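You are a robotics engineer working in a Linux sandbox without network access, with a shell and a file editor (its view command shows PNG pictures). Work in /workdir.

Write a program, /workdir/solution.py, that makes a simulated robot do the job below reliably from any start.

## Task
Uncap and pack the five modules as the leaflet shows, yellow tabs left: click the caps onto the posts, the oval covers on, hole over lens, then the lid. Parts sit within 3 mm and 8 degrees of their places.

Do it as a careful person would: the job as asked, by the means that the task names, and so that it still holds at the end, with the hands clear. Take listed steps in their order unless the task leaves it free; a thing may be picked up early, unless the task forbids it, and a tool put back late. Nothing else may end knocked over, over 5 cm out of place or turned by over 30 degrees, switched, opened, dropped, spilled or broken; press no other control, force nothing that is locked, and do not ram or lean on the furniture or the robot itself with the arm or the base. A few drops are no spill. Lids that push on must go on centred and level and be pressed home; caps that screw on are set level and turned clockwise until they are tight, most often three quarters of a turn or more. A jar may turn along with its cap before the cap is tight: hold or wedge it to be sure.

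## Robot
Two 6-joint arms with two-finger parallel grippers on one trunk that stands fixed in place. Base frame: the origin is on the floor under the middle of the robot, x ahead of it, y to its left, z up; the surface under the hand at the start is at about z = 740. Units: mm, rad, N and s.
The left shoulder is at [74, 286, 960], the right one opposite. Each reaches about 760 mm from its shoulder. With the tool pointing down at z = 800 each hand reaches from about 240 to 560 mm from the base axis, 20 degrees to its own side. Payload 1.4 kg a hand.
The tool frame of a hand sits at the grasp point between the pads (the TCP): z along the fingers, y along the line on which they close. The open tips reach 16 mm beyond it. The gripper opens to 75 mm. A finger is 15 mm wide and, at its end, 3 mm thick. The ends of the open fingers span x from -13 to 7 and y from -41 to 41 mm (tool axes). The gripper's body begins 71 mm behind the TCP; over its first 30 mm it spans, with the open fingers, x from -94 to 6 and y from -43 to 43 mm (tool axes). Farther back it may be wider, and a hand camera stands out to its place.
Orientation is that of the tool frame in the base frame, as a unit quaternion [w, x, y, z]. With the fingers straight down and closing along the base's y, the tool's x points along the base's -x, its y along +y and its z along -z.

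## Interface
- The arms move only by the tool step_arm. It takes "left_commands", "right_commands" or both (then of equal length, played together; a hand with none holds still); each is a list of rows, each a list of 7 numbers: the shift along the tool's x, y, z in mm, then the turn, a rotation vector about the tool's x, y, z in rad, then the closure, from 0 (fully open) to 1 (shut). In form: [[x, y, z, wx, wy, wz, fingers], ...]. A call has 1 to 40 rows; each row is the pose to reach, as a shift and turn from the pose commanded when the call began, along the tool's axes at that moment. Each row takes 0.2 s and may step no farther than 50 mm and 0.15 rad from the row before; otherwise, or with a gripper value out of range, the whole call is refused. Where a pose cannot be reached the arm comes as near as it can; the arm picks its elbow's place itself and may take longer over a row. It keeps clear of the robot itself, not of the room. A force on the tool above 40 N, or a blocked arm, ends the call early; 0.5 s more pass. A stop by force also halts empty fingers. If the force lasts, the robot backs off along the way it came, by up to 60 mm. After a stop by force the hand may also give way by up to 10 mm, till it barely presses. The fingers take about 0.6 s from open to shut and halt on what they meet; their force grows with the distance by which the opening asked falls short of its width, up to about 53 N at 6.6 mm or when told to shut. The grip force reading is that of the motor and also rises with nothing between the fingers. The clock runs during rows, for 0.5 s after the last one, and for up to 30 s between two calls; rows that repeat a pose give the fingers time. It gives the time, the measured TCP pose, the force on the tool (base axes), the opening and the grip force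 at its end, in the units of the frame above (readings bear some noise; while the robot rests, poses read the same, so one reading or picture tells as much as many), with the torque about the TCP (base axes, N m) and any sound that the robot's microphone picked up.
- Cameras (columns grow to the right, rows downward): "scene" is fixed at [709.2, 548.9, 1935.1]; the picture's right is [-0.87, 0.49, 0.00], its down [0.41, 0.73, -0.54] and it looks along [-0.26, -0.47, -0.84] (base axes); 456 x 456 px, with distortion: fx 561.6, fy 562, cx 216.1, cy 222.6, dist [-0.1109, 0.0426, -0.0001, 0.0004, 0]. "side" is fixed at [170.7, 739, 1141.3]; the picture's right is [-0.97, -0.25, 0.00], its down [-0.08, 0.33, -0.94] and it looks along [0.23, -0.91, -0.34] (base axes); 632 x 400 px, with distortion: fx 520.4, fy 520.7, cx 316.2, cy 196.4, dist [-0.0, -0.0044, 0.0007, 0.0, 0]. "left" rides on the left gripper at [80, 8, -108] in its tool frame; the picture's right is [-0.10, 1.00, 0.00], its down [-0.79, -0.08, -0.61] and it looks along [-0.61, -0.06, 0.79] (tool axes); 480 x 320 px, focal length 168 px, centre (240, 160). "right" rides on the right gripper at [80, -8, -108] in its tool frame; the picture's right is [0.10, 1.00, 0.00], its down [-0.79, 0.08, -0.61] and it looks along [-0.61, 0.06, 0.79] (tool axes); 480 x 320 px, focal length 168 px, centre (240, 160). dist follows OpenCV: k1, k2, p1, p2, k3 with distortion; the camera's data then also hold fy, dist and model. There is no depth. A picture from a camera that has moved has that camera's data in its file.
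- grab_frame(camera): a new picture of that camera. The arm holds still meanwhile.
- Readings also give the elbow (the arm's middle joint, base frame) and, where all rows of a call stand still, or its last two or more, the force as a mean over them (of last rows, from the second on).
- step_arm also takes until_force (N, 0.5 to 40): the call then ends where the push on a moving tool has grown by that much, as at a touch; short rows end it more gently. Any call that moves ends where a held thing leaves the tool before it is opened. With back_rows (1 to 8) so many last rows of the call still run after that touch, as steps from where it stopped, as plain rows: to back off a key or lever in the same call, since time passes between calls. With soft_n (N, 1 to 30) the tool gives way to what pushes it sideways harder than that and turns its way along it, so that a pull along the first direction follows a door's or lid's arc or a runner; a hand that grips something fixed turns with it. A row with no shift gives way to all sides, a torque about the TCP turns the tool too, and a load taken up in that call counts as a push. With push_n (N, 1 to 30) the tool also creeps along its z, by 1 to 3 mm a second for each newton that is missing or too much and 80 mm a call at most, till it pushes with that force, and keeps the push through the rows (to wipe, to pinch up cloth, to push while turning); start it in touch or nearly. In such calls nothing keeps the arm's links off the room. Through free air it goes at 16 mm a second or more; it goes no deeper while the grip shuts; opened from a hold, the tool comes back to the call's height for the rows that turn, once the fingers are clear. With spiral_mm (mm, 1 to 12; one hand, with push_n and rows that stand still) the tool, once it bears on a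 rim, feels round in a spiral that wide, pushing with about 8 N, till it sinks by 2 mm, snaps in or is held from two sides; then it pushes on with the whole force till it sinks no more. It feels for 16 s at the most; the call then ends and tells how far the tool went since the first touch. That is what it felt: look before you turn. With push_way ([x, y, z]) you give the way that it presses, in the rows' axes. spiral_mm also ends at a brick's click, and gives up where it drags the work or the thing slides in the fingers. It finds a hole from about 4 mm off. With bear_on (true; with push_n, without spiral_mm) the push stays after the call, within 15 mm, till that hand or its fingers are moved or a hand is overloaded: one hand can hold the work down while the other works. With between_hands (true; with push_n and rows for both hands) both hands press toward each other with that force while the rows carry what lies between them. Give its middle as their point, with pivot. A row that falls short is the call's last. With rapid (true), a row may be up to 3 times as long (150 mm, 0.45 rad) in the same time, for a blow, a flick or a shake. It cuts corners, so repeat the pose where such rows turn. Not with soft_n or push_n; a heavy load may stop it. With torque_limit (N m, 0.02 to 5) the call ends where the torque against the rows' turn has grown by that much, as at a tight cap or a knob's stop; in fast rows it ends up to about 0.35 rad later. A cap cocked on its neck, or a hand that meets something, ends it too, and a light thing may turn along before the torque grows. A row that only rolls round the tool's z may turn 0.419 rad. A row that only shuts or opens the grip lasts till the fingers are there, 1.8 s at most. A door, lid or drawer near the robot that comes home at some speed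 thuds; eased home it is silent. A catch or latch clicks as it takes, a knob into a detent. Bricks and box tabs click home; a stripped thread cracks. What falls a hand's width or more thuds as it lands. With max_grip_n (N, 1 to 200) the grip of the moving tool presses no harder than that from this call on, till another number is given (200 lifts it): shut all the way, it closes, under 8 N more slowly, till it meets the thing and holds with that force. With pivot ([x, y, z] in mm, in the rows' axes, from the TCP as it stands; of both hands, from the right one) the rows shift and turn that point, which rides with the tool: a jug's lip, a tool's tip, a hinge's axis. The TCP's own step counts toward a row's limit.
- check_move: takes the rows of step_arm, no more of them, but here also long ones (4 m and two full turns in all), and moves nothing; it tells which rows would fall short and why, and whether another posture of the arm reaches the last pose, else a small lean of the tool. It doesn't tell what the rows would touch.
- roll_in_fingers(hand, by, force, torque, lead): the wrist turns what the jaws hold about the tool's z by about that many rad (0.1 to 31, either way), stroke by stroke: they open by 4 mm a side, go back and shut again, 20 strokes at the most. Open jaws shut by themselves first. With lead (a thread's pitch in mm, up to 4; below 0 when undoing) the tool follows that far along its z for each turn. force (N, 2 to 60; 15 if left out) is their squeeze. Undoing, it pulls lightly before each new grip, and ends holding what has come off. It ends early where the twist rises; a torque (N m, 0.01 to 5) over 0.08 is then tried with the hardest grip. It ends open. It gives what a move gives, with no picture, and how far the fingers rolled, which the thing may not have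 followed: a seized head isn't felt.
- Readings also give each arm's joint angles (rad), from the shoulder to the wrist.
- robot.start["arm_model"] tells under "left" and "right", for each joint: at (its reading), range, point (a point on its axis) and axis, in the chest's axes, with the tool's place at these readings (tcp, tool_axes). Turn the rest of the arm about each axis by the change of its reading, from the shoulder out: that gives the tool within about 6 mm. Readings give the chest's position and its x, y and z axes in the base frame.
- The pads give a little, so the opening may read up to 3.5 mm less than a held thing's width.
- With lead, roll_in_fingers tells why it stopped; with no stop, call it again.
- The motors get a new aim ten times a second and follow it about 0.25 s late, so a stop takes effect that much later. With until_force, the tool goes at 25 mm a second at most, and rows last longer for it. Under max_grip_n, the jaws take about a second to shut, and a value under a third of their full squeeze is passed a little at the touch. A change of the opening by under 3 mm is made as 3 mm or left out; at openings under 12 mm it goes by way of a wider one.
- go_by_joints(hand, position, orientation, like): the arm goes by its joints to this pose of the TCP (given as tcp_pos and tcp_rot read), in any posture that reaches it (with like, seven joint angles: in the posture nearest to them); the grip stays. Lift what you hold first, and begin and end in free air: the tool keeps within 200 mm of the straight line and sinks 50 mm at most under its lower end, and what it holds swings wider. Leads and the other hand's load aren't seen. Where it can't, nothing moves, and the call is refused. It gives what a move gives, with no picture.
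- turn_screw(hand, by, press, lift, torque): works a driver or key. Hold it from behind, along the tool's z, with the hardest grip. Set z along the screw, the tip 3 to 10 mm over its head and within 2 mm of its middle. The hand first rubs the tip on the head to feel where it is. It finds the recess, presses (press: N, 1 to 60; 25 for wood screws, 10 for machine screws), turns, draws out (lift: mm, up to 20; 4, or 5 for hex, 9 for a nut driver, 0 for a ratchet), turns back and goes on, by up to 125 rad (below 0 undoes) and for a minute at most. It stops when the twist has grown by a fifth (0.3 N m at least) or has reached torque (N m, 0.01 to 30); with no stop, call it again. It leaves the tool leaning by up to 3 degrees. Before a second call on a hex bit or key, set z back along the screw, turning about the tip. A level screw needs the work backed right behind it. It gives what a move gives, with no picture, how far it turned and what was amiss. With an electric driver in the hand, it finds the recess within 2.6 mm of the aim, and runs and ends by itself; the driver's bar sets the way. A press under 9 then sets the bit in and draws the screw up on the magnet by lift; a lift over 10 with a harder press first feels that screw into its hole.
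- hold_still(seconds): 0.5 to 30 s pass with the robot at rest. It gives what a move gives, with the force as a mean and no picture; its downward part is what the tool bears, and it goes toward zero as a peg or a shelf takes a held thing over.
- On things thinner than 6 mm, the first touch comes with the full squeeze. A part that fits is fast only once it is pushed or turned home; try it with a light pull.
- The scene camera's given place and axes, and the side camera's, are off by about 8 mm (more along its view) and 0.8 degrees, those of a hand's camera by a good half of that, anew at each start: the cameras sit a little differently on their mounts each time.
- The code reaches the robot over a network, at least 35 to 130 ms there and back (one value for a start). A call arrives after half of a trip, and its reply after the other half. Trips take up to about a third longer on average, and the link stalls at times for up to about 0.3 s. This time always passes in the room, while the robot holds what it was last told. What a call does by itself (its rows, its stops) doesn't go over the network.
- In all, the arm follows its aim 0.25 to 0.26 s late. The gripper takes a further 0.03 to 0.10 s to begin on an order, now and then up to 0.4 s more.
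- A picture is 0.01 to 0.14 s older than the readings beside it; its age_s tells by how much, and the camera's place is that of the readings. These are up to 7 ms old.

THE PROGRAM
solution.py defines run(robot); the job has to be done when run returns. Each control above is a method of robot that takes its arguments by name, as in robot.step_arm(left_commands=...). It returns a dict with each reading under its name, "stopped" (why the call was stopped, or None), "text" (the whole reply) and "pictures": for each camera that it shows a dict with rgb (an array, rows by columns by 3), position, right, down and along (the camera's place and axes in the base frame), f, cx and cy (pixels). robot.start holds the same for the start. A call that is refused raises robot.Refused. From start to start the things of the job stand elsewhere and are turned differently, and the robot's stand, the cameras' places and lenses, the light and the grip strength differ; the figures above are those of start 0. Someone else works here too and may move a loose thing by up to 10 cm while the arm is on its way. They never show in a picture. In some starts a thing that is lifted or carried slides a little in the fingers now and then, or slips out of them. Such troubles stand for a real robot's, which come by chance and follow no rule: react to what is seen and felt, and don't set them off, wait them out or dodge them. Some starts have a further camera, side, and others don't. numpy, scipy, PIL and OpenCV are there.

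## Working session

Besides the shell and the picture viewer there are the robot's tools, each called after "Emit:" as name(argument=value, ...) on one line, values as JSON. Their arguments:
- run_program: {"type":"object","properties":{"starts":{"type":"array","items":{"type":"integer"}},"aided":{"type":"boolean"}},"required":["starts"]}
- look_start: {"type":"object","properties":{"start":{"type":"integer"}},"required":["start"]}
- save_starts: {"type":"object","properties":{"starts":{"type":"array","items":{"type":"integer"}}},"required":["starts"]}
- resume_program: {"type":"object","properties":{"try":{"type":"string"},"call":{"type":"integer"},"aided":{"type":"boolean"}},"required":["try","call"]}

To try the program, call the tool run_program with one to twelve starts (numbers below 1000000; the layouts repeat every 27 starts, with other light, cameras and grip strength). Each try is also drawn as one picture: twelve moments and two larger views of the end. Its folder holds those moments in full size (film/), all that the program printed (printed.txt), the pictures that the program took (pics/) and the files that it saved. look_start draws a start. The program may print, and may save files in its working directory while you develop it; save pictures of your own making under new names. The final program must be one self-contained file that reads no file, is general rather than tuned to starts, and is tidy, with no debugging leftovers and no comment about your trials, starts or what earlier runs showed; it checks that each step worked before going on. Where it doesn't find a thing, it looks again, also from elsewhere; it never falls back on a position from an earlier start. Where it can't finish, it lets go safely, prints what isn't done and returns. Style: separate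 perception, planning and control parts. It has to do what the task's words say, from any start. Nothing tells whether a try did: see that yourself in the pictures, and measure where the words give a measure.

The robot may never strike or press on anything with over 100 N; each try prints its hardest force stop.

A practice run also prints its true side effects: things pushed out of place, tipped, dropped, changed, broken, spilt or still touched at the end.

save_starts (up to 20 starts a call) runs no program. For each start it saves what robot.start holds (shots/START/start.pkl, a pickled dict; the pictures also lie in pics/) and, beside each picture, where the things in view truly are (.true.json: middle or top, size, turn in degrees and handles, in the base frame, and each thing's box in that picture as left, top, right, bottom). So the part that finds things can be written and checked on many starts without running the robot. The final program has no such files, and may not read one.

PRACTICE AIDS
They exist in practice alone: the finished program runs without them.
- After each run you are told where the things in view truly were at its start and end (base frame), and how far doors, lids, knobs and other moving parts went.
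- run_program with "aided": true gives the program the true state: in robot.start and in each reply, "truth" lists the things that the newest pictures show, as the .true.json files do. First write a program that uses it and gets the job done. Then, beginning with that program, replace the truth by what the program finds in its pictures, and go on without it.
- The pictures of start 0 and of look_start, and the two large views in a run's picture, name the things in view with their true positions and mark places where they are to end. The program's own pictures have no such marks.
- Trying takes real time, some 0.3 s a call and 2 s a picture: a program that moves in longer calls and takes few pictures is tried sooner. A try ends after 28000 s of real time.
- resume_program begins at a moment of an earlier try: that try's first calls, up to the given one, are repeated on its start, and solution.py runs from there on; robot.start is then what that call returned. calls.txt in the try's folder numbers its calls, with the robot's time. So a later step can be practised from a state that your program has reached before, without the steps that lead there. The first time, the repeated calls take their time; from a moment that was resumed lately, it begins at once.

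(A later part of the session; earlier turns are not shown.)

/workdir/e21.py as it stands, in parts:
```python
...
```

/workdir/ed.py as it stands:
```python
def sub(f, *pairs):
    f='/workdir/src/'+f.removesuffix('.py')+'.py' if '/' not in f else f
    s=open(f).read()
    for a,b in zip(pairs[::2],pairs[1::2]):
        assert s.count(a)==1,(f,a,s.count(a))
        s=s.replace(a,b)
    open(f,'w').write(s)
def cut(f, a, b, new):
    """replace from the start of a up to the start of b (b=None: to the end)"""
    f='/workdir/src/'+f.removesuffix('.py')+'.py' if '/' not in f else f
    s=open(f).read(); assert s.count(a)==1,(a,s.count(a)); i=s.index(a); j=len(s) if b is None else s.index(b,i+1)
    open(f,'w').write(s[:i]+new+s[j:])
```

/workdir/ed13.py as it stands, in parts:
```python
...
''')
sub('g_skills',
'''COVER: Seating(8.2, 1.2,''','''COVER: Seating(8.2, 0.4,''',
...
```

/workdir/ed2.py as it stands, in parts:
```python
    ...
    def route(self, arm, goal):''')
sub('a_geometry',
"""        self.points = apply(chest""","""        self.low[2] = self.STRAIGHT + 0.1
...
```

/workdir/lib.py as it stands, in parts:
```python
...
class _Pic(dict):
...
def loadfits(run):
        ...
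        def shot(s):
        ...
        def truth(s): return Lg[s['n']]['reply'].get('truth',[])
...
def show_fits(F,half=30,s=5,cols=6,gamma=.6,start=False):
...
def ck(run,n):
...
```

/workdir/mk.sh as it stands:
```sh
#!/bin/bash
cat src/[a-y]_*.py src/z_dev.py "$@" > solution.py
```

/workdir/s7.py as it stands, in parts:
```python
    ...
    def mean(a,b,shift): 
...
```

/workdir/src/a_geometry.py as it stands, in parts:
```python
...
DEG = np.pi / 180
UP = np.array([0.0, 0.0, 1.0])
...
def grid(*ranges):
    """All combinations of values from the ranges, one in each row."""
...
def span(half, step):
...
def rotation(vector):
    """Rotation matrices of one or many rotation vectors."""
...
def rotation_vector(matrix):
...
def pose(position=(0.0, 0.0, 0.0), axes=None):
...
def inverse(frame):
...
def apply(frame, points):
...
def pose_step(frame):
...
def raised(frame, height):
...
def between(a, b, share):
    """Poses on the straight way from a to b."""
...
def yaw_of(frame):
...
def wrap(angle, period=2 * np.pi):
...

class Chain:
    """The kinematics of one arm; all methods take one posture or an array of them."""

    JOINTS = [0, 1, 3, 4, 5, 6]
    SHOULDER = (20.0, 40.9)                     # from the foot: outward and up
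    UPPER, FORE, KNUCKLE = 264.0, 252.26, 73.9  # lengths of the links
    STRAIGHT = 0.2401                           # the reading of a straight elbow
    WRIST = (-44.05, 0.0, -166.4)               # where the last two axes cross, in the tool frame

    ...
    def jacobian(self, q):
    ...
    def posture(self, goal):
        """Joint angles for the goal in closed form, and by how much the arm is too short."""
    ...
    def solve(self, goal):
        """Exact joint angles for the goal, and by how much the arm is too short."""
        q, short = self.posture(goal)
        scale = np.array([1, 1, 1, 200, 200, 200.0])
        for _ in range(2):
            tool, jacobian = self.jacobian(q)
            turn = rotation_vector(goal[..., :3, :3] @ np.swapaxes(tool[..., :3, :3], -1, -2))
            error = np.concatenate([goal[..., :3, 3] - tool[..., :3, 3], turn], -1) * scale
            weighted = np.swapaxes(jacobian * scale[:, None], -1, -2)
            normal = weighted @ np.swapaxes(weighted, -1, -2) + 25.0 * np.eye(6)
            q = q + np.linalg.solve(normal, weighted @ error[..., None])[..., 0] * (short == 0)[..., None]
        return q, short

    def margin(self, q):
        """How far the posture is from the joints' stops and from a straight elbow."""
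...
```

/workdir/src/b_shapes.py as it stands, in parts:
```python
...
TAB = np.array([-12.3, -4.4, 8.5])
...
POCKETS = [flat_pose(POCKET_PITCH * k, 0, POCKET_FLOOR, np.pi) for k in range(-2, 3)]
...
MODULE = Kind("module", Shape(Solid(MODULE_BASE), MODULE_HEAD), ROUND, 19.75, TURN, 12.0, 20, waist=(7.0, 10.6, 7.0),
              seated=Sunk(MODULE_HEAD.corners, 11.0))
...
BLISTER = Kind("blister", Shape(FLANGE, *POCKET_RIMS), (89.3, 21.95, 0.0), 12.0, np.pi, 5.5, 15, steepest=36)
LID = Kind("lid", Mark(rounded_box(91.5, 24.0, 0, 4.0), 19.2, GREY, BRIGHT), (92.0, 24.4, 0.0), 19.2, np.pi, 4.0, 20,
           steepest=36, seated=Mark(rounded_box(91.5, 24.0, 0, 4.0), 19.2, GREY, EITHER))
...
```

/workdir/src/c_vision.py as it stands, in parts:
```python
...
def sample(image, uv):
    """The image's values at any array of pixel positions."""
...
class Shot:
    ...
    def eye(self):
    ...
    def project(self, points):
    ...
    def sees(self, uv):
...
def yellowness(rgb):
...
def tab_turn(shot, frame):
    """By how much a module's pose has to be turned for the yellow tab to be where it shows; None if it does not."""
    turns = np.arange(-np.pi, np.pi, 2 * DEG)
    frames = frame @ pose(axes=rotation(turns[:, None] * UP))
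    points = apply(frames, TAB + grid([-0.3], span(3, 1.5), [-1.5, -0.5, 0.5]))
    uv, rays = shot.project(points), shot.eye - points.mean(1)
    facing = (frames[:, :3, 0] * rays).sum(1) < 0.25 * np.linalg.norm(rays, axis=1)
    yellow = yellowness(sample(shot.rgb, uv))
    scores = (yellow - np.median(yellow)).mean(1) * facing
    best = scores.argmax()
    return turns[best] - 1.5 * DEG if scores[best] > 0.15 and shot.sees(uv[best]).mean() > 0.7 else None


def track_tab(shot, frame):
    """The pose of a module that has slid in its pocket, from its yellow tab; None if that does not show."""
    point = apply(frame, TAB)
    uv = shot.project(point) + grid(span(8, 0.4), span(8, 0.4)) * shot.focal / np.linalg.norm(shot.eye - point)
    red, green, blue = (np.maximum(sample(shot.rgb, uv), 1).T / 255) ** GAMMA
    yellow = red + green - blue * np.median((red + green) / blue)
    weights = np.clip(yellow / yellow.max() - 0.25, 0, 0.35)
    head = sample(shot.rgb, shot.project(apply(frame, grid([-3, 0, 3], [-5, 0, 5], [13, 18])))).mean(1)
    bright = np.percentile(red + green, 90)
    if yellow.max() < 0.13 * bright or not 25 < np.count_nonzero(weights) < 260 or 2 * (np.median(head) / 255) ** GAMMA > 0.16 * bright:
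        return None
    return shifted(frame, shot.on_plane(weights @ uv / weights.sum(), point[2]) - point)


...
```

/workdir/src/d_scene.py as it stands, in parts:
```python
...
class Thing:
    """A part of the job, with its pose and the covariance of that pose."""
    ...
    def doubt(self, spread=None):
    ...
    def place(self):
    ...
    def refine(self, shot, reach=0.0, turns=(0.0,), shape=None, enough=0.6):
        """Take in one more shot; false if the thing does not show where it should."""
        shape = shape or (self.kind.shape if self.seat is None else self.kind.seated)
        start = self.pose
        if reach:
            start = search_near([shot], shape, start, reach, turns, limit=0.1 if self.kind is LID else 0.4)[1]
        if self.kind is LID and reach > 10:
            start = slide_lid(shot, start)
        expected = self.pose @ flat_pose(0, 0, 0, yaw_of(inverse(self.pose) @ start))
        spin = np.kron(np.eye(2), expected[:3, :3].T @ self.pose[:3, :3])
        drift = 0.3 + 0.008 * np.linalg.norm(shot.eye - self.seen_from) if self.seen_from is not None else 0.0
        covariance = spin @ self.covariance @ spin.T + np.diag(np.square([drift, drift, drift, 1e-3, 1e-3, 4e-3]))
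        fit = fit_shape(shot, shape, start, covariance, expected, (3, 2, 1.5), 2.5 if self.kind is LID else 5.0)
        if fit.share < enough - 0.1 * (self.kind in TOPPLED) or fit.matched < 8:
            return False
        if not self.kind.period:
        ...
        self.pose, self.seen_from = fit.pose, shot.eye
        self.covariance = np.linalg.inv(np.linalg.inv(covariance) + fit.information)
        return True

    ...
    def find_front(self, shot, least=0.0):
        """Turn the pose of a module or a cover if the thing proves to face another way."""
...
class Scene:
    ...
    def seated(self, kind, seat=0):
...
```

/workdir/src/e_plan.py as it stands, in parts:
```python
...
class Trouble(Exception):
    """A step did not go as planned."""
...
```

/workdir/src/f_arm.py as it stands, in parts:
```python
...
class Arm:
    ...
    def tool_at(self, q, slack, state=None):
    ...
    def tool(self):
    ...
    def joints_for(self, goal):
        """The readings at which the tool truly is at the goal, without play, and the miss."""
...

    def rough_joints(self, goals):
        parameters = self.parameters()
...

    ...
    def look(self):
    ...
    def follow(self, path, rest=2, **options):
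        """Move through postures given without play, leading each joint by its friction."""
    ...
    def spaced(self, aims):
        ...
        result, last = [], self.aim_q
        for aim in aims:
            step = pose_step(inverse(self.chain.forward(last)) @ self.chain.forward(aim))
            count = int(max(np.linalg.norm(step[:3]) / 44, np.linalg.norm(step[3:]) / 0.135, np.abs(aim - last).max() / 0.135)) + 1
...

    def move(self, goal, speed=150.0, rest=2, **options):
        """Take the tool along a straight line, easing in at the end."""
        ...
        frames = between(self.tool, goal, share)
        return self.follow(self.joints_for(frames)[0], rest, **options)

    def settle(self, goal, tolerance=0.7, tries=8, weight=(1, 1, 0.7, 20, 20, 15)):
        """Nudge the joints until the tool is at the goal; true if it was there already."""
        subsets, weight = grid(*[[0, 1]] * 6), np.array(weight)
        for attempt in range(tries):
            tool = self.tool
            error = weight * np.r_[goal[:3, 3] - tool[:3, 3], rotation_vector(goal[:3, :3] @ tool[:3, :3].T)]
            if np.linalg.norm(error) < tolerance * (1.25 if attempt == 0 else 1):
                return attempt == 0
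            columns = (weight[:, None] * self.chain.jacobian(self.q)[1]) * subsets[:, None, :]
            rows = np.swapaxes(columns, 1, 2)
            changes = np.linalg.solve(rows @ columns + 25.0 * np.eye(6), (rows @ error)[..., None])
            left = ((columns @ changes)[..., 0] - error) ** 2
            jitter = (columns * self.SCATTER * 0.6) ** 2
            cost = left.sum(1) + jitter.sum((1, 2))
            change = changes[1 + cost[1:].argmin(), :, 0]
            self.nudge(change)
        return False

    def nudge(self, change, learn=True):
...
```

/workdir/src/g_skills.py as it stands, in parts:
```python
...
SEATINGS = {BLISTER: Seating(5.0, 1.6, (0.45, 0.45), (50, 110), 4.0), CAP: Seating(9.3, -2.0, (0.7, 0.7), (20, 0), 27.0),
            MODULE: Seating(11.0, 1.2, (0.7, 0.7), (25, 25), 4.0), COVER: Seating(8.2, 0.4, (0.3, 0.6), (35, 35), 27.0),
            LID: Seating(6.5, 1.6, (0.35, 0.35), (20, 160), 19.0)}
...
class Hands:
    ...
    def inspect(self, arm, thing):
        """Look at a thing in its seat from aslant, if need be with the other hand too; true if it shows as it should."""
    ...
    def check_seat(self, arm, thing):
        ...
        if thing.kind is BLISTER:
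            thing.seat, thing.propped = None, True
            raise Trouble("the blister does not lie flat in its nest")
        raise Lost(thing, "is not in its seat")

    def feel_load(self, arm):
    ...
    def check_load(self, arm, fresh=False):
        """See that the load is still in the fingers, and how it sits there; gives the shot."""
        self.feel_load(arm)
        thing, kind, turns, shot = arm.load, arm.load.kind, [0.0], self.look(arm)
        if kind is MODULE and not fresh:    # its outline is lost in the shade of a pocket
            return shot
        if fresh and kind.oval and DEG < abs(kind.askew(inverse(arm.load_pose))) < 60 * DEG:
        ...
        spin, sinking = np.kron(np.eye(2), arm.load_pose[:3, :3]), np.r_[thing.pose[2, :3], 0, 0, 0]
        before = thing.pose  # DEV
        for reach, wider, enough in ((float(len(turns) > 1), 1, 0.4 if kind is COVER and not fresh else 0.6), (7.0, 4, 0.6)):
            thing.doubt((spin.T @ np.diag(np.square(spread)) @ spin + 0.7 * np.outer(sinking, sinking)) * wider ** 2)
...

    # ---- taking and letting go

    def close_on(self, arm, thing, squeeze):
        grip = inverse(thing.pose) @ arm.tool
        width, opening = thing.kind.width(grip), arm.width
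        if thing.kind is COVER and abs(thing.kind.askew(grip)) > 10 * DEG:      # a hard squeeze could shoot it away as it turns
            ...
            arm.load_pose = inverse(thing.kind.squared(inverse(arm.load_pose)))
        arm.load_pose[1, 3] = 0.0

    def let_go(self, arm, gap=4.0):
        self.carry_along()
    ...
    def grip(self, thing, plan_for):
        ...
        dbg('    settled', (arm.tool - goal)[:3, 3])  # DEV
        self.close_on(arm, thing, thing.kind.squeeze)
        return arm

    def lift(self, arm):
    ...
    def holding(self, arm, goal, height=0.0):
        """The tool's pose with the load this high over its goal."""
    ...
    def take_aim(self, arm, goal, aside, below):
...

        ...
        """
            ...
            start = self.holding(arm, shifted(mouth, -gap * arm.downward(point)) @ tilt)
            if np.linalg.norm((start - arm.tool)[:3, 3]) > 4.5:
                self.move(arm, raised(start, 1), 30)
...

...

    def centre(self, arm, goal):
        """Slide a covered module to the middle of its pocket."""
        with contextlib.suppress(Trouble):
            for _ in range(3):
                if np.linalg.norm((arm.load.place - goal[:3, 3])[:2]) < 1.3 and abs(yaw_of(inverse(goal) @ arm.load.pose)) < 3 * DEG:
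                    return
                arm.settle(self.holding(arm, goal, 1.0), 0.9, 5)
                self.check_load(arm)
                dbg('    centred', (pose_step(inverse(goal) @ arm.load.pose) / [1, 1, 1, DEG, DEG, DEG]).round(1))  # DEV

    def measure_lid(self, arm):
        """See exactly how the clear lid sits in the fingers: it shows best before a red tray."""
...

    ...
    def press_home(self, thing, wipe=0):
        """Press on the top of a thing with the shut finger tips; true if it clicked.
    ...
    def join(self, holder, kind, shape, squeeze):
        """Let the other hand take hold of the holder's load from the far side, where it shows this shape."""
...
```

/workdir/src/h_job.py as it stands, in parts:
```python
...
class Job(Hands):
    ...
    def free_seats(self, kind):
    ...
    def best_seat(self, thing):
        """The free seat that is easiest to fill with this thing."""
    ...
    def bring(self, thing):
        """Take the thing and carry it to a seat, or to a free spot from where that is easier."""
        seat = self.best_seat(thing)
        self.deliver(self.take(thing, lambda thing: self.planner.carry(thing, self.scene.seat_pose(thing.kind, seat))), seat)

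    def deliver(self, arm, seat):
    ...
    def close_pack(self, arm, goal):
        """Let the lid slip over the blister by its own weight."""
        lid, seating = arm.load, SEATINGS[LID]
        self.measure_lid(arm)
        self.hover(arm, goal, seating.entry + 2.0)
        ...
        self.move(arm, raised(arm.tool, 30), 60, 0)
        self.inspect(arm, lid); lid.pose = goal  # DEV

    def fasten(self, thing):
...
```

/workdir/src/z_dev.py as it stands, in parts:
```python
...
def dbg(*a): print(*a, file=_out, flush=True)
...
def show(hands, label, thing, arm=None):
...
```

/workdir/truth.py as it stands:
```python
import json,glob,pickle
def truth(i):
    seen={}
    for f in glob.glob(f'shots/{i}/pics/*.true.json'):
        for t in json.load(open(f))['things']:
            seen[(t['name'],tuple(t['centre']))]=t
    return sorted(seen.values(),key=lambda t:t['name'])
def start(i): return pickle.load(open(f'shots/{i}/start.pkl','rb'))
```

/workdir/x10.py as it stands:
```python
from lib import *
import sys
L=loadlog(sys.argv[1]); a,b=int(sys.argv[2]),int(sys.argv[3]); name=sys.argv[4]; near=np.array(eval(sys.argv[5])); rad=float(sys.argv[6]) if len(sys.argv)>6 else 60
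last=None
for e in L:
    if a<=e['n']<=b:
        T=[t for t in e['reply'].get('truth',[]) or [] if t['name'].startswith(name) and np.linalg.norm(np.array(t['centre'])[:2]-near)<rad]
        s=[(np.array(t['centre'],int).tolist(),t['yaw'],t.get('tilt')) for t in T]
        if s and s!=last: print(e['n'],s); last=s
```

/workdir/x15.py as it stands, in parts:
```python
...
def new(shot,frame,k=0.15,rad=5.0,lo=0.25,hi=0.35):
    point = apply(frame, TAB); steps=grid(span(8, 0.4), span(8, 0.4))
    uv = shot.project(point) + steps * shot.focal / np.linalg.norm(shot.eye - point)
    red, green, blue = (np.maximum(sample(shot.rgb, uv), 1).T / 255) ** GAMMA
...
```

View /workdir/v/a.png

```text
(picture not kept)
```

```bash
cd /workdir && sed -n 383,432p runs/056_start590/dev.txt | grep -v "plate \|checkpoint" | cut -c1-130
```

```text
  plan module left cost 0.7 final True lean 0 askew 0 open 26.0 [395.52  29.05 750.99]
    552 recognise module [314.6 -43.5 740.9] yaw 176 err [ 0.6 -0.5  0.9] yaw -0.5 front 1.00
    554 sight module [314.2 -43.2 741.3] yaw 178 err [ 0.2 -0.2  1.3] yaw 1.2 front 1.00
    556 sight module [314.1 -43.2 741.5] yaw -180 err [ 0.1 -0.2  1.5] yaw 3.2 front 1.00
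    hovering [-0.03 -0.52 10.04]
    arrived [ 0.48 -2.27 -0.46]
    settled [-0.08  0.04 -1.25]
    closed 23.9 expected 14.1

TROUBLE the fingers did not close on the module
  plan module right cost 0.7 final True lean 0 askew 0 open 26.0 [395.29 -38.15 750.99]
    566 recognise module [319.4  16.3 741.1] yaw -118 err [ 0.4 -0.7  1.1] yaw -0.5 front 1.00
    568 sight module [319.4  16.3 741.1] yaw -12 err [ 0.4 -0.7  1.1] yaw 105.0 front 1.00
    571 sight module [319.3  16.2 742. ] yaw -12 err [ 0.3 -0.8  2. ] yaw 105.5 front 1.00
  plan module right cost 0.7 final True lean 0 askew 0 open 26.0 [395.29 -38.15 750.99]
    573 recognise module [319.1  16.2 742.2] yaw 22 err [ 0.1 -0.9  2.2] yaw 138.7 front 1.00
  plan module right cost 0.7 final True lean 0 askew 0 open 26.0 [395.29 -38.15 750.99]
    575 recognise module [319.2  16.3 742.1] yaw 54 err [ 0.2 -0.8  2.1] yaw 171.4 front 1.00
  plan module right cost 0.7 final True lean 0 askew 0 open 26.0 [395.29 -38.15 750.99]
    577 recognise module [319.3  16.5 742. ] yaw -120 err [ 0.3 -0.5  2. ] yaw -3.1 front 1.00

TROUBLE the module does not show clearly
  plan module left cost 0.7 final True lean 0 askew 0 open 26.0 [395.52  29.05 750.99]
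    583 recognise module [312.7  78.6 740.9] yaw 138 err [ 0.7 -0.4  0.9] yaw -1.0 front 1.00
    585 sight module [313.   78.8 741.3] yaw 140 err [ 1.  -0.2  1.3] yaw 1.0 front 1.00
    587 sight module [313.   78.8 741.3] yaw 139 err [ 1.1 -0.2  1.3] yaw 0.4 front 1.00
    hovering [-1.05 -1.33 11.81]
    arrived [-1.45 -0.59 -1.55]
    settled [ 0.19  0.21 -1.31]
    closed 23.9 expected 14.1

TROUBLE the fingers did not close on the module
  plan module left cost 0.7 final True lean 0 askew 0 open 26.0 [395.52  29.05 750.99]
```

```bash
cd /workdir && python x9.py 056_start590 1175 1192 right 1155 | cut -c1-175; python x10.py 056_start590 1175 1222 oval "[315,80]" 30 | head -5; python - <<'E'
from lib import *
F=[f for f in loadfits('056_start590') if 564<=f['n']<=577 and f['by']=='refine']
show_fits(F[:8],half=40,s=4,cols=4,gamma=.8)
E
```

```text
1175 step 16 last [-113.3  296.6    2.5] q [ 0.59  0.86  1.18  0.76  1.12 -0.98] aim-q [-540  225 -291  -62   71  245] F [ 7  4 -1] [470.7  15.9 834.1] 
1176 step 14 last [-98.8 169.7  48.6] q [ 0.97  0.71  1.42  0.73  1.06 -1.13] aim-q [-369  112 -223    3   38  139] F [ 3  3 -1] [297.3 109.5 840.3] 
1178 step 10 last [86.1 14.5 40.7] q [ 0.87  0.77  1.59  0.56  1.04 -1.23] aim-q [  97  -83 -158  153   -1   75] F [0 1 2] [318.   70.1 780.2] 
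1180 step 10 last [10.2  2.8 29. ] q [ 0.88  0.8   1.59  0.53  1.04 -1.23] aim-q [ -6  -7 -11  27 -15 -15] F [-1 -4  9] [317.2  70.6 766. ] 
1181 step 9 last [ -7.7  -2.9 -24.2] q [ 0.88  0.8   1.59  0.53  1.04 -1.23] aim-q [ 14  63   7 -64 -14 -18] F [1 0 1] [316.8  70.3 766.3] 
1182 step 5 last [-23.7  -7.9 -33.6] q [ 0.88  0.76  1.58  0.59  1.04 -1.23] aim-q [  3  44  18 -66   0   0] F [ 0  0 -2] [316.1  69.7 785.7] 
1183 step 12 last [-50.5  72.4 -22. ] q [ 0.99  0.58  1.65  0.83  1.01 -1.51] aim-q [-106  142  -87 -225   33  285] F [ 2  2 -1] [249.3  59.8 839.2] 
1185 step 10 last [79.3  6.2 38.9] q [ 0.88  0.69  1.72  0.72  1.   -1.62] aim-q [ 112 -137  -65  135  -11   99] F [-1 -1  3] [278.7  32.6 783. ] 
1187 step 11 last [11.   0.8 28.8] q [ 0.89  0.72  1.73  0.67  1.   -1.62] aim-q [ -7 -11 -12  34 -12 -16] F [-1 -4 12] [278.3  32.9 766.7] 
1188 step 9 last [ -7.7  -1.  -22.5] q [ 0.88  0.72  1.73  0.67  1.   -1.62] aim-q [ 13  64   5 -61 -11 -14] F [0 0 2] [278.1  32.7 767.1] 
1189 step 5 last [-19.9  -8.3 -31.9] q [ 0.88  0.68  1.72  0.73  1.   -1.62] aim-q [  3  45  16 -65   0   2] F [ 1  0 -2] [277.2  31.9 785.6] 
1190 step 12 last [  6.1  36.9 -55.9] q [ 0.8   0.37  1.97  0.62  1.03 -1.31] aim-q [  83  272 -271  134  -22 -307] F [2 2 0] [278.  -11.5 840.2] 
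1192 step 10 last [67.8 13.7 39.9] q [ 0.7   0.49  2.07  0.47  1.02 -1.44] aim-q [ 104 -141  -90  131   20  135] F [0 0 2] [296.3 -47.  783.6] 
1178 [([316, 75, 760], -151.0, 13)]
1180 [([315, 75, 747], -151.0, 13)]
1182 [([314, 74, 765], -151.0, 12)]Traceback (most recent call last):
  File "/workdir/x9.py", line 9, in <module>
    j=ck(sys.argv[1],int(sys.argv[5])); arm=getattr(j,side); print(arm.chain.low,arm.chain.high)
  File "/workdir/lib.py", line 90, in ck
    return pickle.load(open(glob.glob(f'/workdir/runs/{run}*/ck{n}.pkl')[0],'rb'))[0]
                            ~~~~~~~~~~~~~~~~~~~~~~~~~~~~~~~~~~~~~~~~~~~~^^^
IndexError: list index out of range
```

View /workdir/v/a.png

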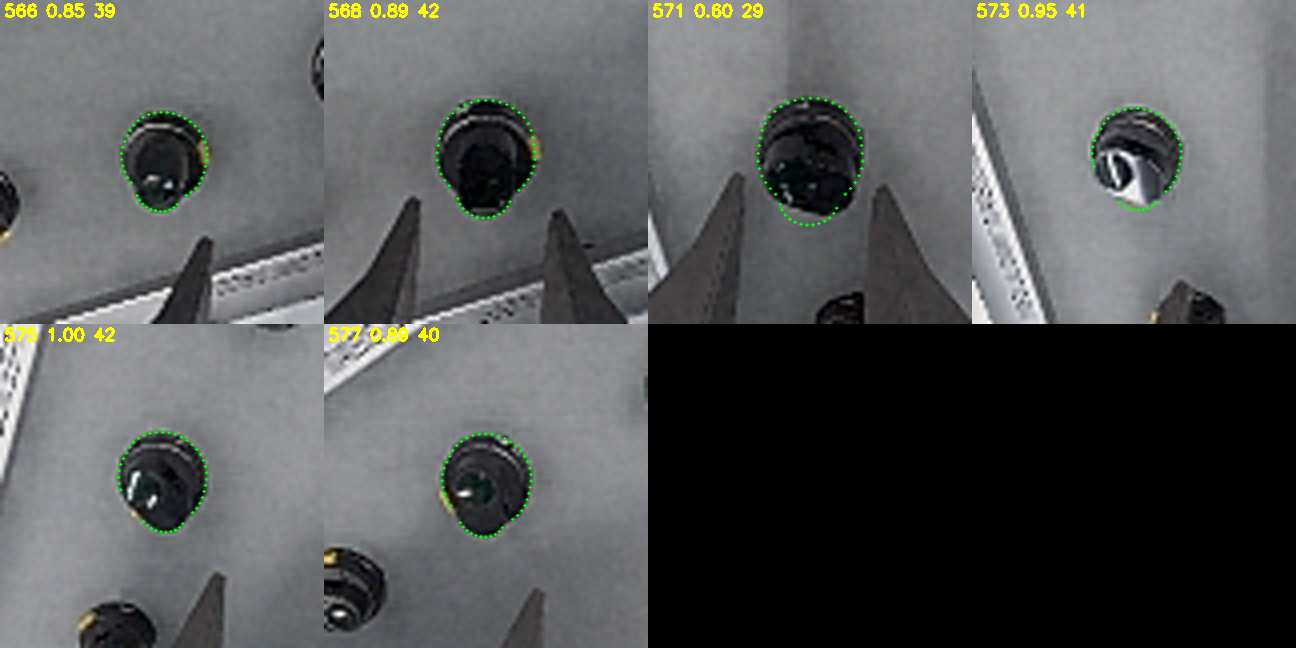

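```bash
cd /workdir && sed -n '/^def yellowness/,/^def guess/p' src/c_vision.py | head -4; grep -n "yellowness" src/*.py | cut -c1-120; cat > x16.py <<'E'
from lib import *
import os,sys
out=[]
for run in sorted(os.listdir('runs')):
    if run[:3] not in ('055','056'): continue
    F=[f for f in loadfits(run) if f['by']=='refine']
    s=[]
    for a,b in zip(F,F[1:]):
        if a['n']==b['n'] and np.ndim(b['spread'])==2 and abs(b['spread'][3,3]/a['spread'][3,3])>8:
            d=pose_step(inverse(a['expected'])@b['pose'])
            s.append('%d:%.2f/%.2f(%.0f,%.0fd)'%(a['n'],a['share'],b['share'],np.linalg.norm(d[:3]),np.linalg.norm(d[3:])/DEG))
    print(run[-3:],' '.join(s))
    for f in F:
        T=[t for t in f.truth() if t['name'].startswith('sample') and np.linalg.norm(np.array(t['centre'])-apply(f['pose'],[0,0,10]))<7 and t['tilt']<8]
        if T and len(f['shape'].corners)==len(MODULE.shape.corners) and np.allclose(f['shape'].corners,MODULE.shape.corners) and f['share']>.6:
            out.append((run[-3:],f['n'],f.shot(),f['pose'],T[0]['yaw']))
pickle.dump(out,open('tabs.pkl','wb')); print(len(out))
E
python x16.py
```

```text
def yellowness(rgb):
    red, green, blue = np.moveaxis(rgb, -1, 0)
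    return (np.minimum(red, 1.15 * green) - blue) / (red + 20)

src/c_vision.py:243:def yellowness(rgb):
src/c_vision.py:253:        found = [shot.on_plane(uv, TABLE_Z + 17)[:2] for uv, _ in blobs(yellowness(shot.rgb) > 0.42,
src/c_vision.py:350:    yellow = yellowness(sample(shot.rgb, uv))bash: 17463 Killed                     python x16.py
```

```bash
cd /workdir && cat > x16.py <<'E'
from lib import *
import os,sys
run=sys.argv[1]; out=[]
F=[f for f in loadfits(run) if f['by']=='refine']
s=[]
for a,b in zip(F,F[1:]):
    if a['n']==b['n'] and np.ndim(b['spread'])==2 and abs(b['spread'][3,3]/a['spread'][3,3])>8:
        d=pose_step(inverse(a['expected'])@b['pose'])
        s.append('%d:%.2f/%.2f(%.0f,%.0fd)'%(a['n'],a['share'],b['share'],np.linalg.norm(d[:3]),np.linalg.norm(d[3:])/DEG))
print(run[-3:],' '.join(s[:14]))
for f in F:
    T=[t for t in f.truth() if t['name'].startswith('sample') and np.linalg.norm(np.array(t['centre'])-apply(f['pose'],[0,0,10]))<7 and t['tilt']<8]
    if T and len(f['shape'].corners)==len(MODULE.shape.corners) and np.allclose(f['shape'].corners,MODULE.shape.corners) and f['share']>.6:
        shot,frame=f.shot(),f['pose']; turns = np.arange(-np.pi, np.pi, 2 * DEG)
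        frames = frame @ pose(axes=rotation(turns[:, None] * UP))
        points = apply(frames, TAB + grid([-0.3], span(3, 1.5), [-1.5, -0.5, 0.5]))
        uv, rays = shot.project(points), shot.eye - points.mean(1)
        facing = (frames[:, :3, 0] * rays).sum(1) / np.linalg.norm(rays, axis=1)
        out.append(dict(run=run[-3:],n=f['n'],rgb=sample(shot.rgb,uv).astype(np.float32),sees=shot.sees(uv),facing=facing,true=wrap(T[0]['yaw']*DEG-yaw_of(frame),2*np.pi)))
pickle.dump(out,open(f'/tmp/tabs_{run}.pkl','wb'))
E
for r in $(ls runs | grep "^05[56]" | grep -v 565); do python x16.py $r; done
```

```text
564 
566 
567 1172:0.45/0.74(3,2d)
568 1031:0.15/1.00(4,32d) 1123:0.52/1.00(3,8d)
569 540:0.26/0.91(4,2d)
575 2084:0.24/0.54(1,6d) 2337:0.43/0.94(4,3d)
579 
580 504:0.54/0.79(1,6d) 513:0.47/0.46(0,3d) 640:0.13/0.96(4,0d)
587 974:0.31/0.95(8,14d) 1266:0.40/0.90(2,9d)
590 888:0.32/0.97(4,1d)
592 87:0.56/0.55(2,1d) 956:0.28/0.16(10,4d) 1049:0.31/0.84(3,3d)
594 
595 1065:0.19/0.34(4,3d) 1160:0.53/1.00(3,19d)
602 399:0.50/0.60(1,12d) 690:0.52/0.59(0,3d) 711:0.57/0.60(3,9d) 738:0.53/0.67(0,8d) 742:0.42/0.49(0,2d) 769:0.53/0.63(1,9d) 771:0.51/0.51(0,2d) 1165:0.39/0.33(5,4d)
604 890:0.35/1.00(3,0d)
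```

```bash
cd /workdir && cat > x17.py <<'E'
from lib import *
D=[d for f in glob.glob('/tmp/tabs_*.pkl') for d in pickle.load(open(f,'rb'))]
turns=np.arange(-np.pi,np.pi,2*DEG)
def ev(name,fy,thr):
    res=[]
    for d in D:
        y=fy(d['rgb']); sc=(y-np.median(y)).mean(1)*(d['facing']<0.25); b=sc.argmax()
        ok=sc[b]>thr and d['sees'][b].mean()>.7
        res.append((ok,wrap(turns[b]-1.5*DEG-d['true'],2*np.pi)/DEG,sc[b],d['facing'][np.abs(wrap(turns-d['true'],2*np.pi)).argmin()]))
    R=np.array(res); ok=R[:,0]>0; bad=ok&(abs(R[:,1])>15); g=ok&~bad
    print(name,thr,'n',len(R),'good',g.sum(),'bad',bad.sum(),'mean %.1f sd %.1f'%(R[g,1].mean(),R[g,1].std()),'bad scores',R[bad,2].round(2),'miss facing<0:',((~ok)&(R[:,3]<0)).sum(),'p5 good %.2f'%np.percentile(R[g,2],5),'max wrong %.2f'%R[abs(R[:,1])>15,2].max())
ev('old',yellowness,.15)
for c in (40,60,100):
    def fy(rgb):
        r,g,b=np.moveaxis(rgb,-1,0); return (np.minimum(r,1.15*g)-b)/(r+c)
    for thr in (.07,.1,.13): ev('c%d'%c,fy,thr)
E
python x17.py
```

```text
old 0.15 n 449 good 413 bad 2 mean 1.6 sd 2.7 bad scores [0.56 0.26] miss facing<0: 4 p5 good 0.27 max wrong 0.56
c40 0.07 n 449 good 414 bad 2 mean 1.7 sd 2.4 bad scores [0.12 0.2 ] miss facing<0: 4 p5 good 0.24 max wrong 0.20
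c40 0.1 n 449 good 414 bad 2 mean 1.7 sd 2.4 bad scores [0.12 0.2 ] miss facing<0: 4 p5 good 0.24 max wrong 0.20
c40 0.13 n 449 good 414 bad 1 mean 1.7 sd 2.4 bad scores [0.2] miss facing<0: 4 p5 good 0.24 max wrong 0.20
c60 0.07 n 449 good 415 bad 2 mean 1.9 sd 2.2 bad scores [0.1  0.16] miss facing<0: 4 p5 good 0.22 max wrong 0.16
c60 0.1 n 449 good 415 bad 2 mean 1.9 sd 2.2 bad scores [0.1  0.16] miss facing<0: 4 p5 good 0.22 max wrong 0.16
c60 0.13 n 449 good 415 bad 1 mean 1.9 sd 2.2 bad scores [0.16] miss facing<0: 4 p5 good 0.22 max wrong 0.16
c100 0.07 n 449 good 415 bad 2 mean 2.1 sd 2.1 bad scores [0.09 0.12] miss facing<0: 4 p5 good 0.18 max wrong 0.12
c100 0.1 n 449 good 415 bad 1 mean 2.1 sd 2.1 bad scores [0.12] miss facing<0: 4 p5 good 0.18 max wrong 0.12
c100 0.13 n 449 good 413 bad 0 mean 2.1 sd 2.1 bad scores [] miss facing<0: 4 p5 good 0.18 max wrong 0.12
```

```bash
cd /workdir && cat > ed14.py <<'E'
from ed import *
sub('c_vision','''def yellowness(rgb):
    red, green, blue = np.moveaxis(rgb, -1, 0)
    return (np.minimum(red, 1.15 * green) - blue) / (red + 20)''','''def yellowness(rgb, dark=20):
    """How yellow these colours are; those darker than this count less, since grain tints them."""
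    red, green, blue = np.moveaxis(rgb, -1, 0)
    return (np.minimum(red, 1.15 * green) - blue) / (red + dark)''',
'yellow = yellowness(sample(shot.rgb, uv))','yellow = yellowness(sample(shot.rgb, uv), 100)',
'turns[best] - 1.5 * DEG if scores[best] > 0.15','turns[best] - 3 * DEG if scores[best] > 0.125',
'''    point = apply(frame, TAB)
    uv = shot.project(point) + grid(span(8, 0.4), span(8, 0.4)) * shot.focal''','''    point, steps = apply(frame, TAB), grid(span(8, 0.4), span(8, 0.4))
    uv = shot.project(point) + steps * shot.focal''',
'''    yellow = red + green - blue * np.median((red + green) / blue)
    weights = np.clip(yellow / yellow.max() - 0.25, 0, 0.35)
''','''    yellow = red + green - 1.15 * blue * np.median((red + green) / blue)
    weights = np.clip(yellow / yellow.max() - 0.25, 0, 0.35) * (np.linalg.norm(steps - steps[yellow.argmax()], axis=1) < 6)
''',
'yellow.max() < 0.13 * bright or not 25 <','yellow.max() < 0.1 * bright or not 22 <')
sub('d_scene','''"""Take in one more shot; false if the thing does not show where it should."""''','''"""Take in one more shot; gives the share of the outline that showed, or 0 if that was not enough."""''',
'''fit.matched < 8:
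            return False''','''fit.matched < 8:
            return 0.0''',
'''+ fit.information)
        return True''','''+ fit.information)
        return fit.share''')
cut('g_skills','        before = thing.pose  # DEV\n        for reach, wider, enough','    # ---- taking and letting go','''        held, slid = Thing(kind, thing.pose), Thing(kind, thing.pose)
        held.doubt(spin.T @ np.diag(np.square(spread)) @ spin + 0.7 * np.outer(sinking, sinking))
        slid.doubt(16 * held.covariance)
        share, enough = held.refine(shot, float(len(turns) > 1), turns, enough=0.38), 0.5 if kind is LID else 0.6
        if share < enough and slid.refine(shot, 7, turns, enough=max(enough, share + 0.27)):
            held = slid
        elif not share:
            raise Trouble(f"the {kind.name} has shifted in the fingers")
        dbg('    in hand', held is slid, '%.2f' % share, inverse(arm.tool)[:3, :3] @ (held.pose - thing.pose)[:3, 3], pose_step(inverse(thing.pose) @ held.pose)[3:] / DEG)  # DEV
        thing.pose, thing.covariance = held.pose, held.covariance
        if kind is MODULE:
            thing.find_front(shot, 7 * DEG)
        arm.load_pose = inverse(arm.tool) @ thing.pose
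        show(self, 'held', thing)  # DEV
        return shot

''')
sub('g_skills','''        self.close_on(arm, thing, thing.kind.squeeze)
        return arm
''','''        for higher in (2.0, 4.0) if thing.kind is MODULE else ():      # the tips may meet its wider base
            with contextlib.suppress(Trouble):
                return self.close_on(arm, thing, thing.kind.squeeze)
            arm.settle(raised(goal, higher), 0.8)
        return self.close_on(arm, thing, thing.kind.squeeze)
''',
'''        arm.load_pose[1, 3] = 0.0
''','''        arm.load_pose[1, 3] = 0.0
        return arm
''',
'''    def close_on(self, arm, thing, squeeze):
''','''    def close_on(self, arm, thing, squeeze):
        """Shut the fingers, and feel that the thing is between them; gives the arm."""
''',
'''        self.feel_load(arm)
        self.look(arm)
        self.move(arm, self.holding(arm, goal, -3), 25)''','''        self.feel_load(arm)
        with contextlib.suppress(Trouble):
            self.check_load(arm)
        self.move(arm, self.holding(arm, goal, -3), 25)''',
'''            if np.linalg.norm((start - arm.tool)[:3, 3]) > 4.5:''','''            if not arm.reaches(start):
                raise Trouble(f"the {arm.side} hand cannot hold the {kind.name} square to its seat")
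            if np.linalg.norm((start - arm.tool)[:3, 3]) > 4.5:''')
cut('g_skills','    def centre(self, arm, goal):','    def measure_lid','''    def centre(self, arm, goal):
        """Hold a covered module just clear in the middle of its pocket: let go under a push, it would flick round."""
        with contextlib.suppress(Trouble):
            for _ in range(3):
                arm.settle(self.holding(arm, goal, 1.0), 0.9, 5)
                self.check_load(arm)
                dbg('    centred', (pose_step(inverse(goal) @ arm.load.pose) / [1, 1, 1, DEG, DEG, DEG]).round(1))  # DEV
                if np.linalg.norm((arm.load.place - goal[:3, 3])[:2]) < 1.3 and abs(yaw_of(inverse(goal) @ arm.load.pose)) < 2 * DEG:
                    return

''')
sub('f_arm','''    def rough_joints(self, goals):''','''    def reaches(self, goal):
        return self.chain.margin(self.joints_for(goal)[0]) > 0.02

    def nearest_joints(self, goals):
        """Readings for these poses of the tool; where a joint comes to its stop, the tool leans but keeps its place."""
        q, scale = self.joints_for(goals)[0], np.array([1, 1, 1, 30, 30, 30.0])
        free = (q > self.chain.low) & (q < self.chain.high)
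        for _ in range(0 if free.all() else 6):
            q = np.clip(q, self.chain.low, self.chain.high)
            columns = scale[:, None] * self.chain.jacobian(q)[1] * free[:, None, :]
            q = q + damped_solution(columns, scale * pose_error(goals, self.tool_at(q, 0.0)))
        return q

    def rough_joints(self, goals):''',
'return self.follow(self.joints_for(frames)[0], rest, **options)','return self.follow(self.nearest_joints(frames), rest, **options)',
'''        for aim in aims:
            step =''','''        for aim in np.clip(aims, self.chain.low, self.chain.high):
            step =''',
'''            tool = self.tool
            error = weight * np.r_[goal[:3, 3] - tool[:3, 3], rotation_vector(goal[:3, :3] @ tool[:3, :3].T)]
''','''            error = weight * pose_error(goal, self.tool)
''',
'''            rows = np.swapaxes(columns, 1, 2)
            changes = np.linalg.solve(rows @ columns + 25.0 * np.eye(6), (rows @ error)[..., None])
            left = ((columns @ changes)[..., 0] - error) ** 2
            jitter = (columns * self.SCATTER * 0.6) ** 2
            cost = left.sum(1) + jitter.sum((1, 2))
            change = changes[1 + cost[1:].argmin(), :, 0]
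            self.nudge(change)
''','''            changes = damped_solution(columns, error)
            left = ((columns @ changes[..., None])[..., 0] - error) ** 2
            jitter = (columns * self.SCATTER * 0.6) ** 2
            stopped = self.chain.margin(self.q + changes) < min(self.chain.margin(self.q), 0)
            self.nudge(changes[(left.sum(1) + jitter.sum((1, 2)) + 1e6 * stopped).argmin()])
''',
'subsets, weight = grid(*[[0, 1]] * 6), np.array(weight)','subsets, weight = grid(*[[0, 1]] * 6)[1:], np.array(weight)')
sub('a_geometry','''            turn = rotation_vector(goal[..., :3, :3] @ np.swapaxes(tool[..., :3, :3], -1, -2))
            error = np.concatenate([goal[..., :3, 3] - tool[..., :3, 3], turn], -1) * scale
            weighted = np.swapaxes(jacobian * scale[:, None], -1, -2)
            normal = weighted @ np.swapaxes(weighted, -1, -2) + 25.0 * np.eye(6)
            q = q + np.linalg.solve(normal, weighted @ error[..., None])[..., 0] * (short == 0)[..., None]
''','''            q = q + damped_solution(scale[:, None] * jacobian, scale * pose_error(goal, tool)) * (short == 0)[..., None]
''',
'''class Chain:''','''def pose_error(goal, frame):
    """The shift and the turn from a pose to its goal, in the base's axes."""
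    turn = rotation_vector(goal[..., :3, :3] @ np.swapaxes(frame[..., :3, :3], -1, -2))
    return np.concatenate([goal[..., :3, 3] - frame[..., :3, 3], turn], -1)


def damped_solution(columns, error):
    """The changes of six joints that come nearest to mending the error, held small near a singular posture."""
    rows = np.swapaxes(columns, -1, -2)
    return np.linalg.solve(rows @ columns + 25.0 * np.eye(6), rows @ error[..., None])[..., 0]


class Chain:''')
sub('h_job','''        lid, seating = arm.load, SEATINGS[LID]
        self.measure_lid(arm)''','''        lid, seating, clicks = arm.load, SEATINGS[LID], self.link.clicks
        self.measure_lid(arm)''',
'''        self.inspect(arm, lid); lid.pose = goal  # DEV
''','''        if self.link.clicks > clicks:       # it has snapped on as it fell, so a press will not be heard
            lid.home = True
            self.press_home(lid)
''',
'''        seat = self.best_seat(thing)
        self.deliver(''','''        if thing.kind is MODULE and len(self.free_seats(MODULE)) == len(POCKETS):
            self.check_seat(self.right, self.scene.seated(BLISTER, 0))
        seat = self.best_seat(thing)
        self.deliver(''')
E
python ed14.py && ./mk.sh e21.py && python -c "import solution" && grep -n "joints_for" src/*.py | cut -c1-140; sed -n '/^class Scene/,/def find_leaflet/p' src/d_scene.py | head -95
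```

```text
src/e_plan.py:434:        first, last = arm.joints_for(here)[0], arm.joints_for(there)[0]
src/e_plan.py:437:        detours = [[]] + [[arm.joints_for(arm.station(bearing, radius, height))[0] * [1, 1, 1, 1, 1, 0] + share * np.eye(6
src/e_plan.py:449:            path[sagging] = arm.joints_for(tools[sagging])[0] if sagging.any() else path[sagging]
src/e_plan.py:457:        ends = [arm.joints_for(between(a, b, np.linspace(0, 1, int(abs(b[2, 3] - a[2, 3]) / 20) + 2)[1:]))[0]
src/f_arm.py:161:    def joints_for(self, goal):
src/f_arm.py:169:        return self.chain.margin(self.joints_for(goal)[0]) > 0.02
src/f_arm.py:173:        q, scale = self.joints_for(goals)[0], np.array([1, 1, 1, 30, 30, 30.0])
class Scene:
    """The fixtures and the things on the bench."""

    def __init__(self):
        self.plate, self.leaflet, self.things, self.trays = None, None, [], []
        self.strangers = []     # the room taken by what has turned up where nothing was known to be

    def missing(self):
        """The kinds of which not all have been found."""
        count = collections.Counter(thing.kind.upright for thing in self.things)
        caps, modules = 5 - count[CAPPED] - count[CAP], 5 - count[CAPPED] - count[MODULE]
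        wanted = {BLISTER: 1 - count[BLISTER], LID: 1 - count[LID], CAPPED: min(caps, modules), CAP: caps, MODULE: modules,
                  COVER: 5 - count[COVER]}
        return [kind for kind, number in wanted.items() if number > 0]

    def lookalikes(self, kind):
        """What a thing that was taken for this kind may be after a mishap."""
        family = (MODULE,) if all(self.seated(CAP, seat) for seat in range(5)) else (CAPPED, MODULE, CAP)
        return [posture for member in (family if kind.upright in family else [kind]) for posture in member.postures]

    def strays(self):
        """The loose small things that lie on the plate or in the blister, where they are in the way."""
        return [thing for thing in self.loose(*SMALL_KINDS) if self.blister_under(thing.place)
                or self.floors()[-1].distance(np.r_[thing.place[:2], TABLE_Z + 1]) < 0]

    def forget(self, *things):
        self.things = [thing for thing in self.things if thing not in things]

    def loose(self, *kinds):
        return [thing for thing in self.things if thing.kind.upright in kinds and thing.seat is None]

    def seated(self, kind, seat=0):
        return next((thing for thing in self.things if thing.kind is kind and thing.seat == seat), None)

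    def seat_pose(self, kind, seat):
        if kind is BLISTER:
            return self.plate @ NEST
        if kind is CAP:
            return raised(self.plate @ POSTS[seat], CAP_ON_POST)
        if kind is COVER:
            return raised(self.seat_pose(MODULE, seat), COVER_ON_MODULE)
        blister = self.seated(BLISTER).level
        return raised(blister, LID_ON_BLISTER) if kind is LID else blister @ POCKETS[seat]

    # ---- obstacles

    def on_bench(self, points, margin):
        local = apply(inverse(self.plate), points)[..., :2]
        return ((local > BENCH[0] + margin) & (local < BENCH[1] - margin)).all(-1)

    def floors(self):
        """The level surfaces above the table on which a thing may stand."""
        return ([Block(frame, *half, TRAY_FLOOR) for frame, half in self.trays]
                + [Block(self.plate @ pose([-41.25, 0, 0]), 68, 119, PLATE_TOP)])

    def blister_under(self, place):
        return next((thing for thing in self.things if thing.kind is BLISTER
                     and (np.abs(apply(inverse(thing.level), place)[:2]) < BLISTER.size[:2]).all()), None)

    def floor_at(self, place):
        blister, point = self.blister_under(place), np.r_[place[:2], TABLE_Z + 1]
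        if blister:
            return blister.place[2] + POCKET_FLOOR
        return TABLE_Z + max([2 * block.half[2] for block in self.floors() if block.distance(point) < 0], default=0)

    def resting(self, kind, frame):
        """The pose in which a long thing lies at this place, on whatever is under it."""
        xy = grid(span(kind.size[0] - 4, 4), span(kind.size[1] - 4, 4))
        columns = apply(frame, np.column_stack([xy, 0 * xy[:, 0]]))[:, None] + np.outer(np.arange(0.5, 40), UP)
        filled = np.any([block.distance(columns) < 0 for block in self.floors() + self.blocks()], axis=0)
        heights = (filled * np.arange(1, 41)).max(1)
        plane = linprog([1, 0, 0], -np.column_stack([np.ones(len(xy)), xy]), -heights, bounds=(None, None)).x
        return frame @ pose(plane[0] * UP, rotation([np.arctan(plane[2]), -np.arctan(plane[1]), 0]))

    def tray_walls(self):
        wall = TRAY_RIM / 2
        return [block for frame, (half_x, half_y) in self.trays for side in (-1, 1)
                for block in (Block(frame @ pose([side * (half_x - wall), 0, 0]), wall, half_y, TRAY_HEIGHT),
                              Block(frame @ pose([0, side * (half_y - wall), 0]), half_x, wall, TRAY_HEIGHT))]

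    def blocks(self, without=()):
        """What stands above the floors."""
        if self.plate is None:
            return []
        blocks = [thing.block for thing in self.things if thing not in without] + self.tray_walls() + self.strangers
        blocks += [Block(self.plate @ frame, 12.6, 12.6, POST_HEIGHT, 12.6) for frame in POSTS]
        for side in (-1, 1):
            blocks.append(Block(self.plate @ pose([-75, side * 80.5, PLATE_TOP]), 22.5, 9.5, 5))
            blocks.append(Block(self.plate @ pose([-41.25, side * 131, 0]), 13, 13, 7))
        leaflet, half = (self.leaflet, LEAFLET_HALF) if self.leaflet is not None else (self.plate @ pose([70, 0, 0]), 330)
        blocks.append(Block(leaflet @ LEAFLET_FACE @ pose([0, 0, -12]), LEAFLET_SLANT / 2 + 6, half + 6, 18))
        blocks.append(Block(leaflet @ pose([90, 0, 0]), 88, half + 3, 4))
        return blocks

    # ---- what a camera should see
```

```bash
cd /workdir && sed -n '/def strain/,/def crowding/p' src/e_plan.py | head -40; sed -n '/def direct/,/def relay/p' src/e_plan.py | head -50
```

```text
    def strain(arm, tools):
        """Zero for a pose that is easy to reach, infinite for one that is not within reach."""
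        q, short = arm.rough_joints(tools)
        margin = arm.chain.margin(q)
        return np.where((short > 0) | (margin < 0.08), np.inf, 4 * np.maximum(0.4 - margin, 0) + 7 * np.maximum(0.8 - q[..., 2], 0))

    @staticmethod
    def gaps(tools, width, blocks):
        """For each block and each pose, the distance between the hand and that block."""
        points = hand_points(tools, width)
        gaps = np.full((len(blocks), len(tools)), 99.0)
        for k, block in enumerate(blocks):
            near = block.distance(tools[:, :3, 3]) < 250
            gaps[k, near] = block.distance(points[near]).min(-1)
        return gaps

    def crowding(self, tools, width, thing, floor):
    def direct(self, thing, seat, takings):
        best = Carry()
        for arm, grasps, costs in takings:
            more, goals = self.put_costs(arm, thing, grasps, equal_poses(thing.kind, seat))
            k = (costs + more).argmin()
            if costs[k] + more[k] < best.cost:
                best = Carry(costs[k] + more[k], arm, grasps[k], goals[k], True)
        return best

    def relay(self, thing, seat, takings):
```

```bash
cd /workdir && python - <<'E'
from ed import *
sub('f_arm','self.joints_for(goal)[0]) > 0.02','self.joints_for(goal)[0]) > 0')
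sub('g_skills','            thing.seat, thing.propped = None, True\n','            thing.seat, thing.home, thing.propped = None, False, True\n')
E
./mk.sh e21.py && python - <<'E'
from lib import *
job=ck('056_start602',419); arm=job.left
g=raised(arm.tool,0)@pose(axes=rotation(np.array([0,0.1,0]))); g[:3,3]+=[35,-15,10]
fr=between(arm.tool,g,np.linspace(0,1,5)[1:]); q=arm.nearest_joints(fr)
print(q.round(2)); print(pose_error(fr,arm.tool_at(q,0.0)).round(2)); print(arm.reaches(g))
E
```

```text
[[ 0.44  1.38  0.39  1.26  1.49 -0.64]
 [ 0.44  1.38  0.39  1.22  1.51 -0.64]
 [ 0.45  1.37  0.39  1.19  1.52 -0.64]
 [ 0.45  1.37  0.39  1.15  1.54 -0.65]]
[[ 0.19 -0.09  0.02  0.02  0.05  0.  ]
 [ 0.39 -0.18  0.05  0.05  0.11  0.01]
 [ 0.58 -0.28  0.08  0.07  0.16  0.01]
 [ 0.78 -0.37  0.11  0.1   0.21  0.02]]
False
```

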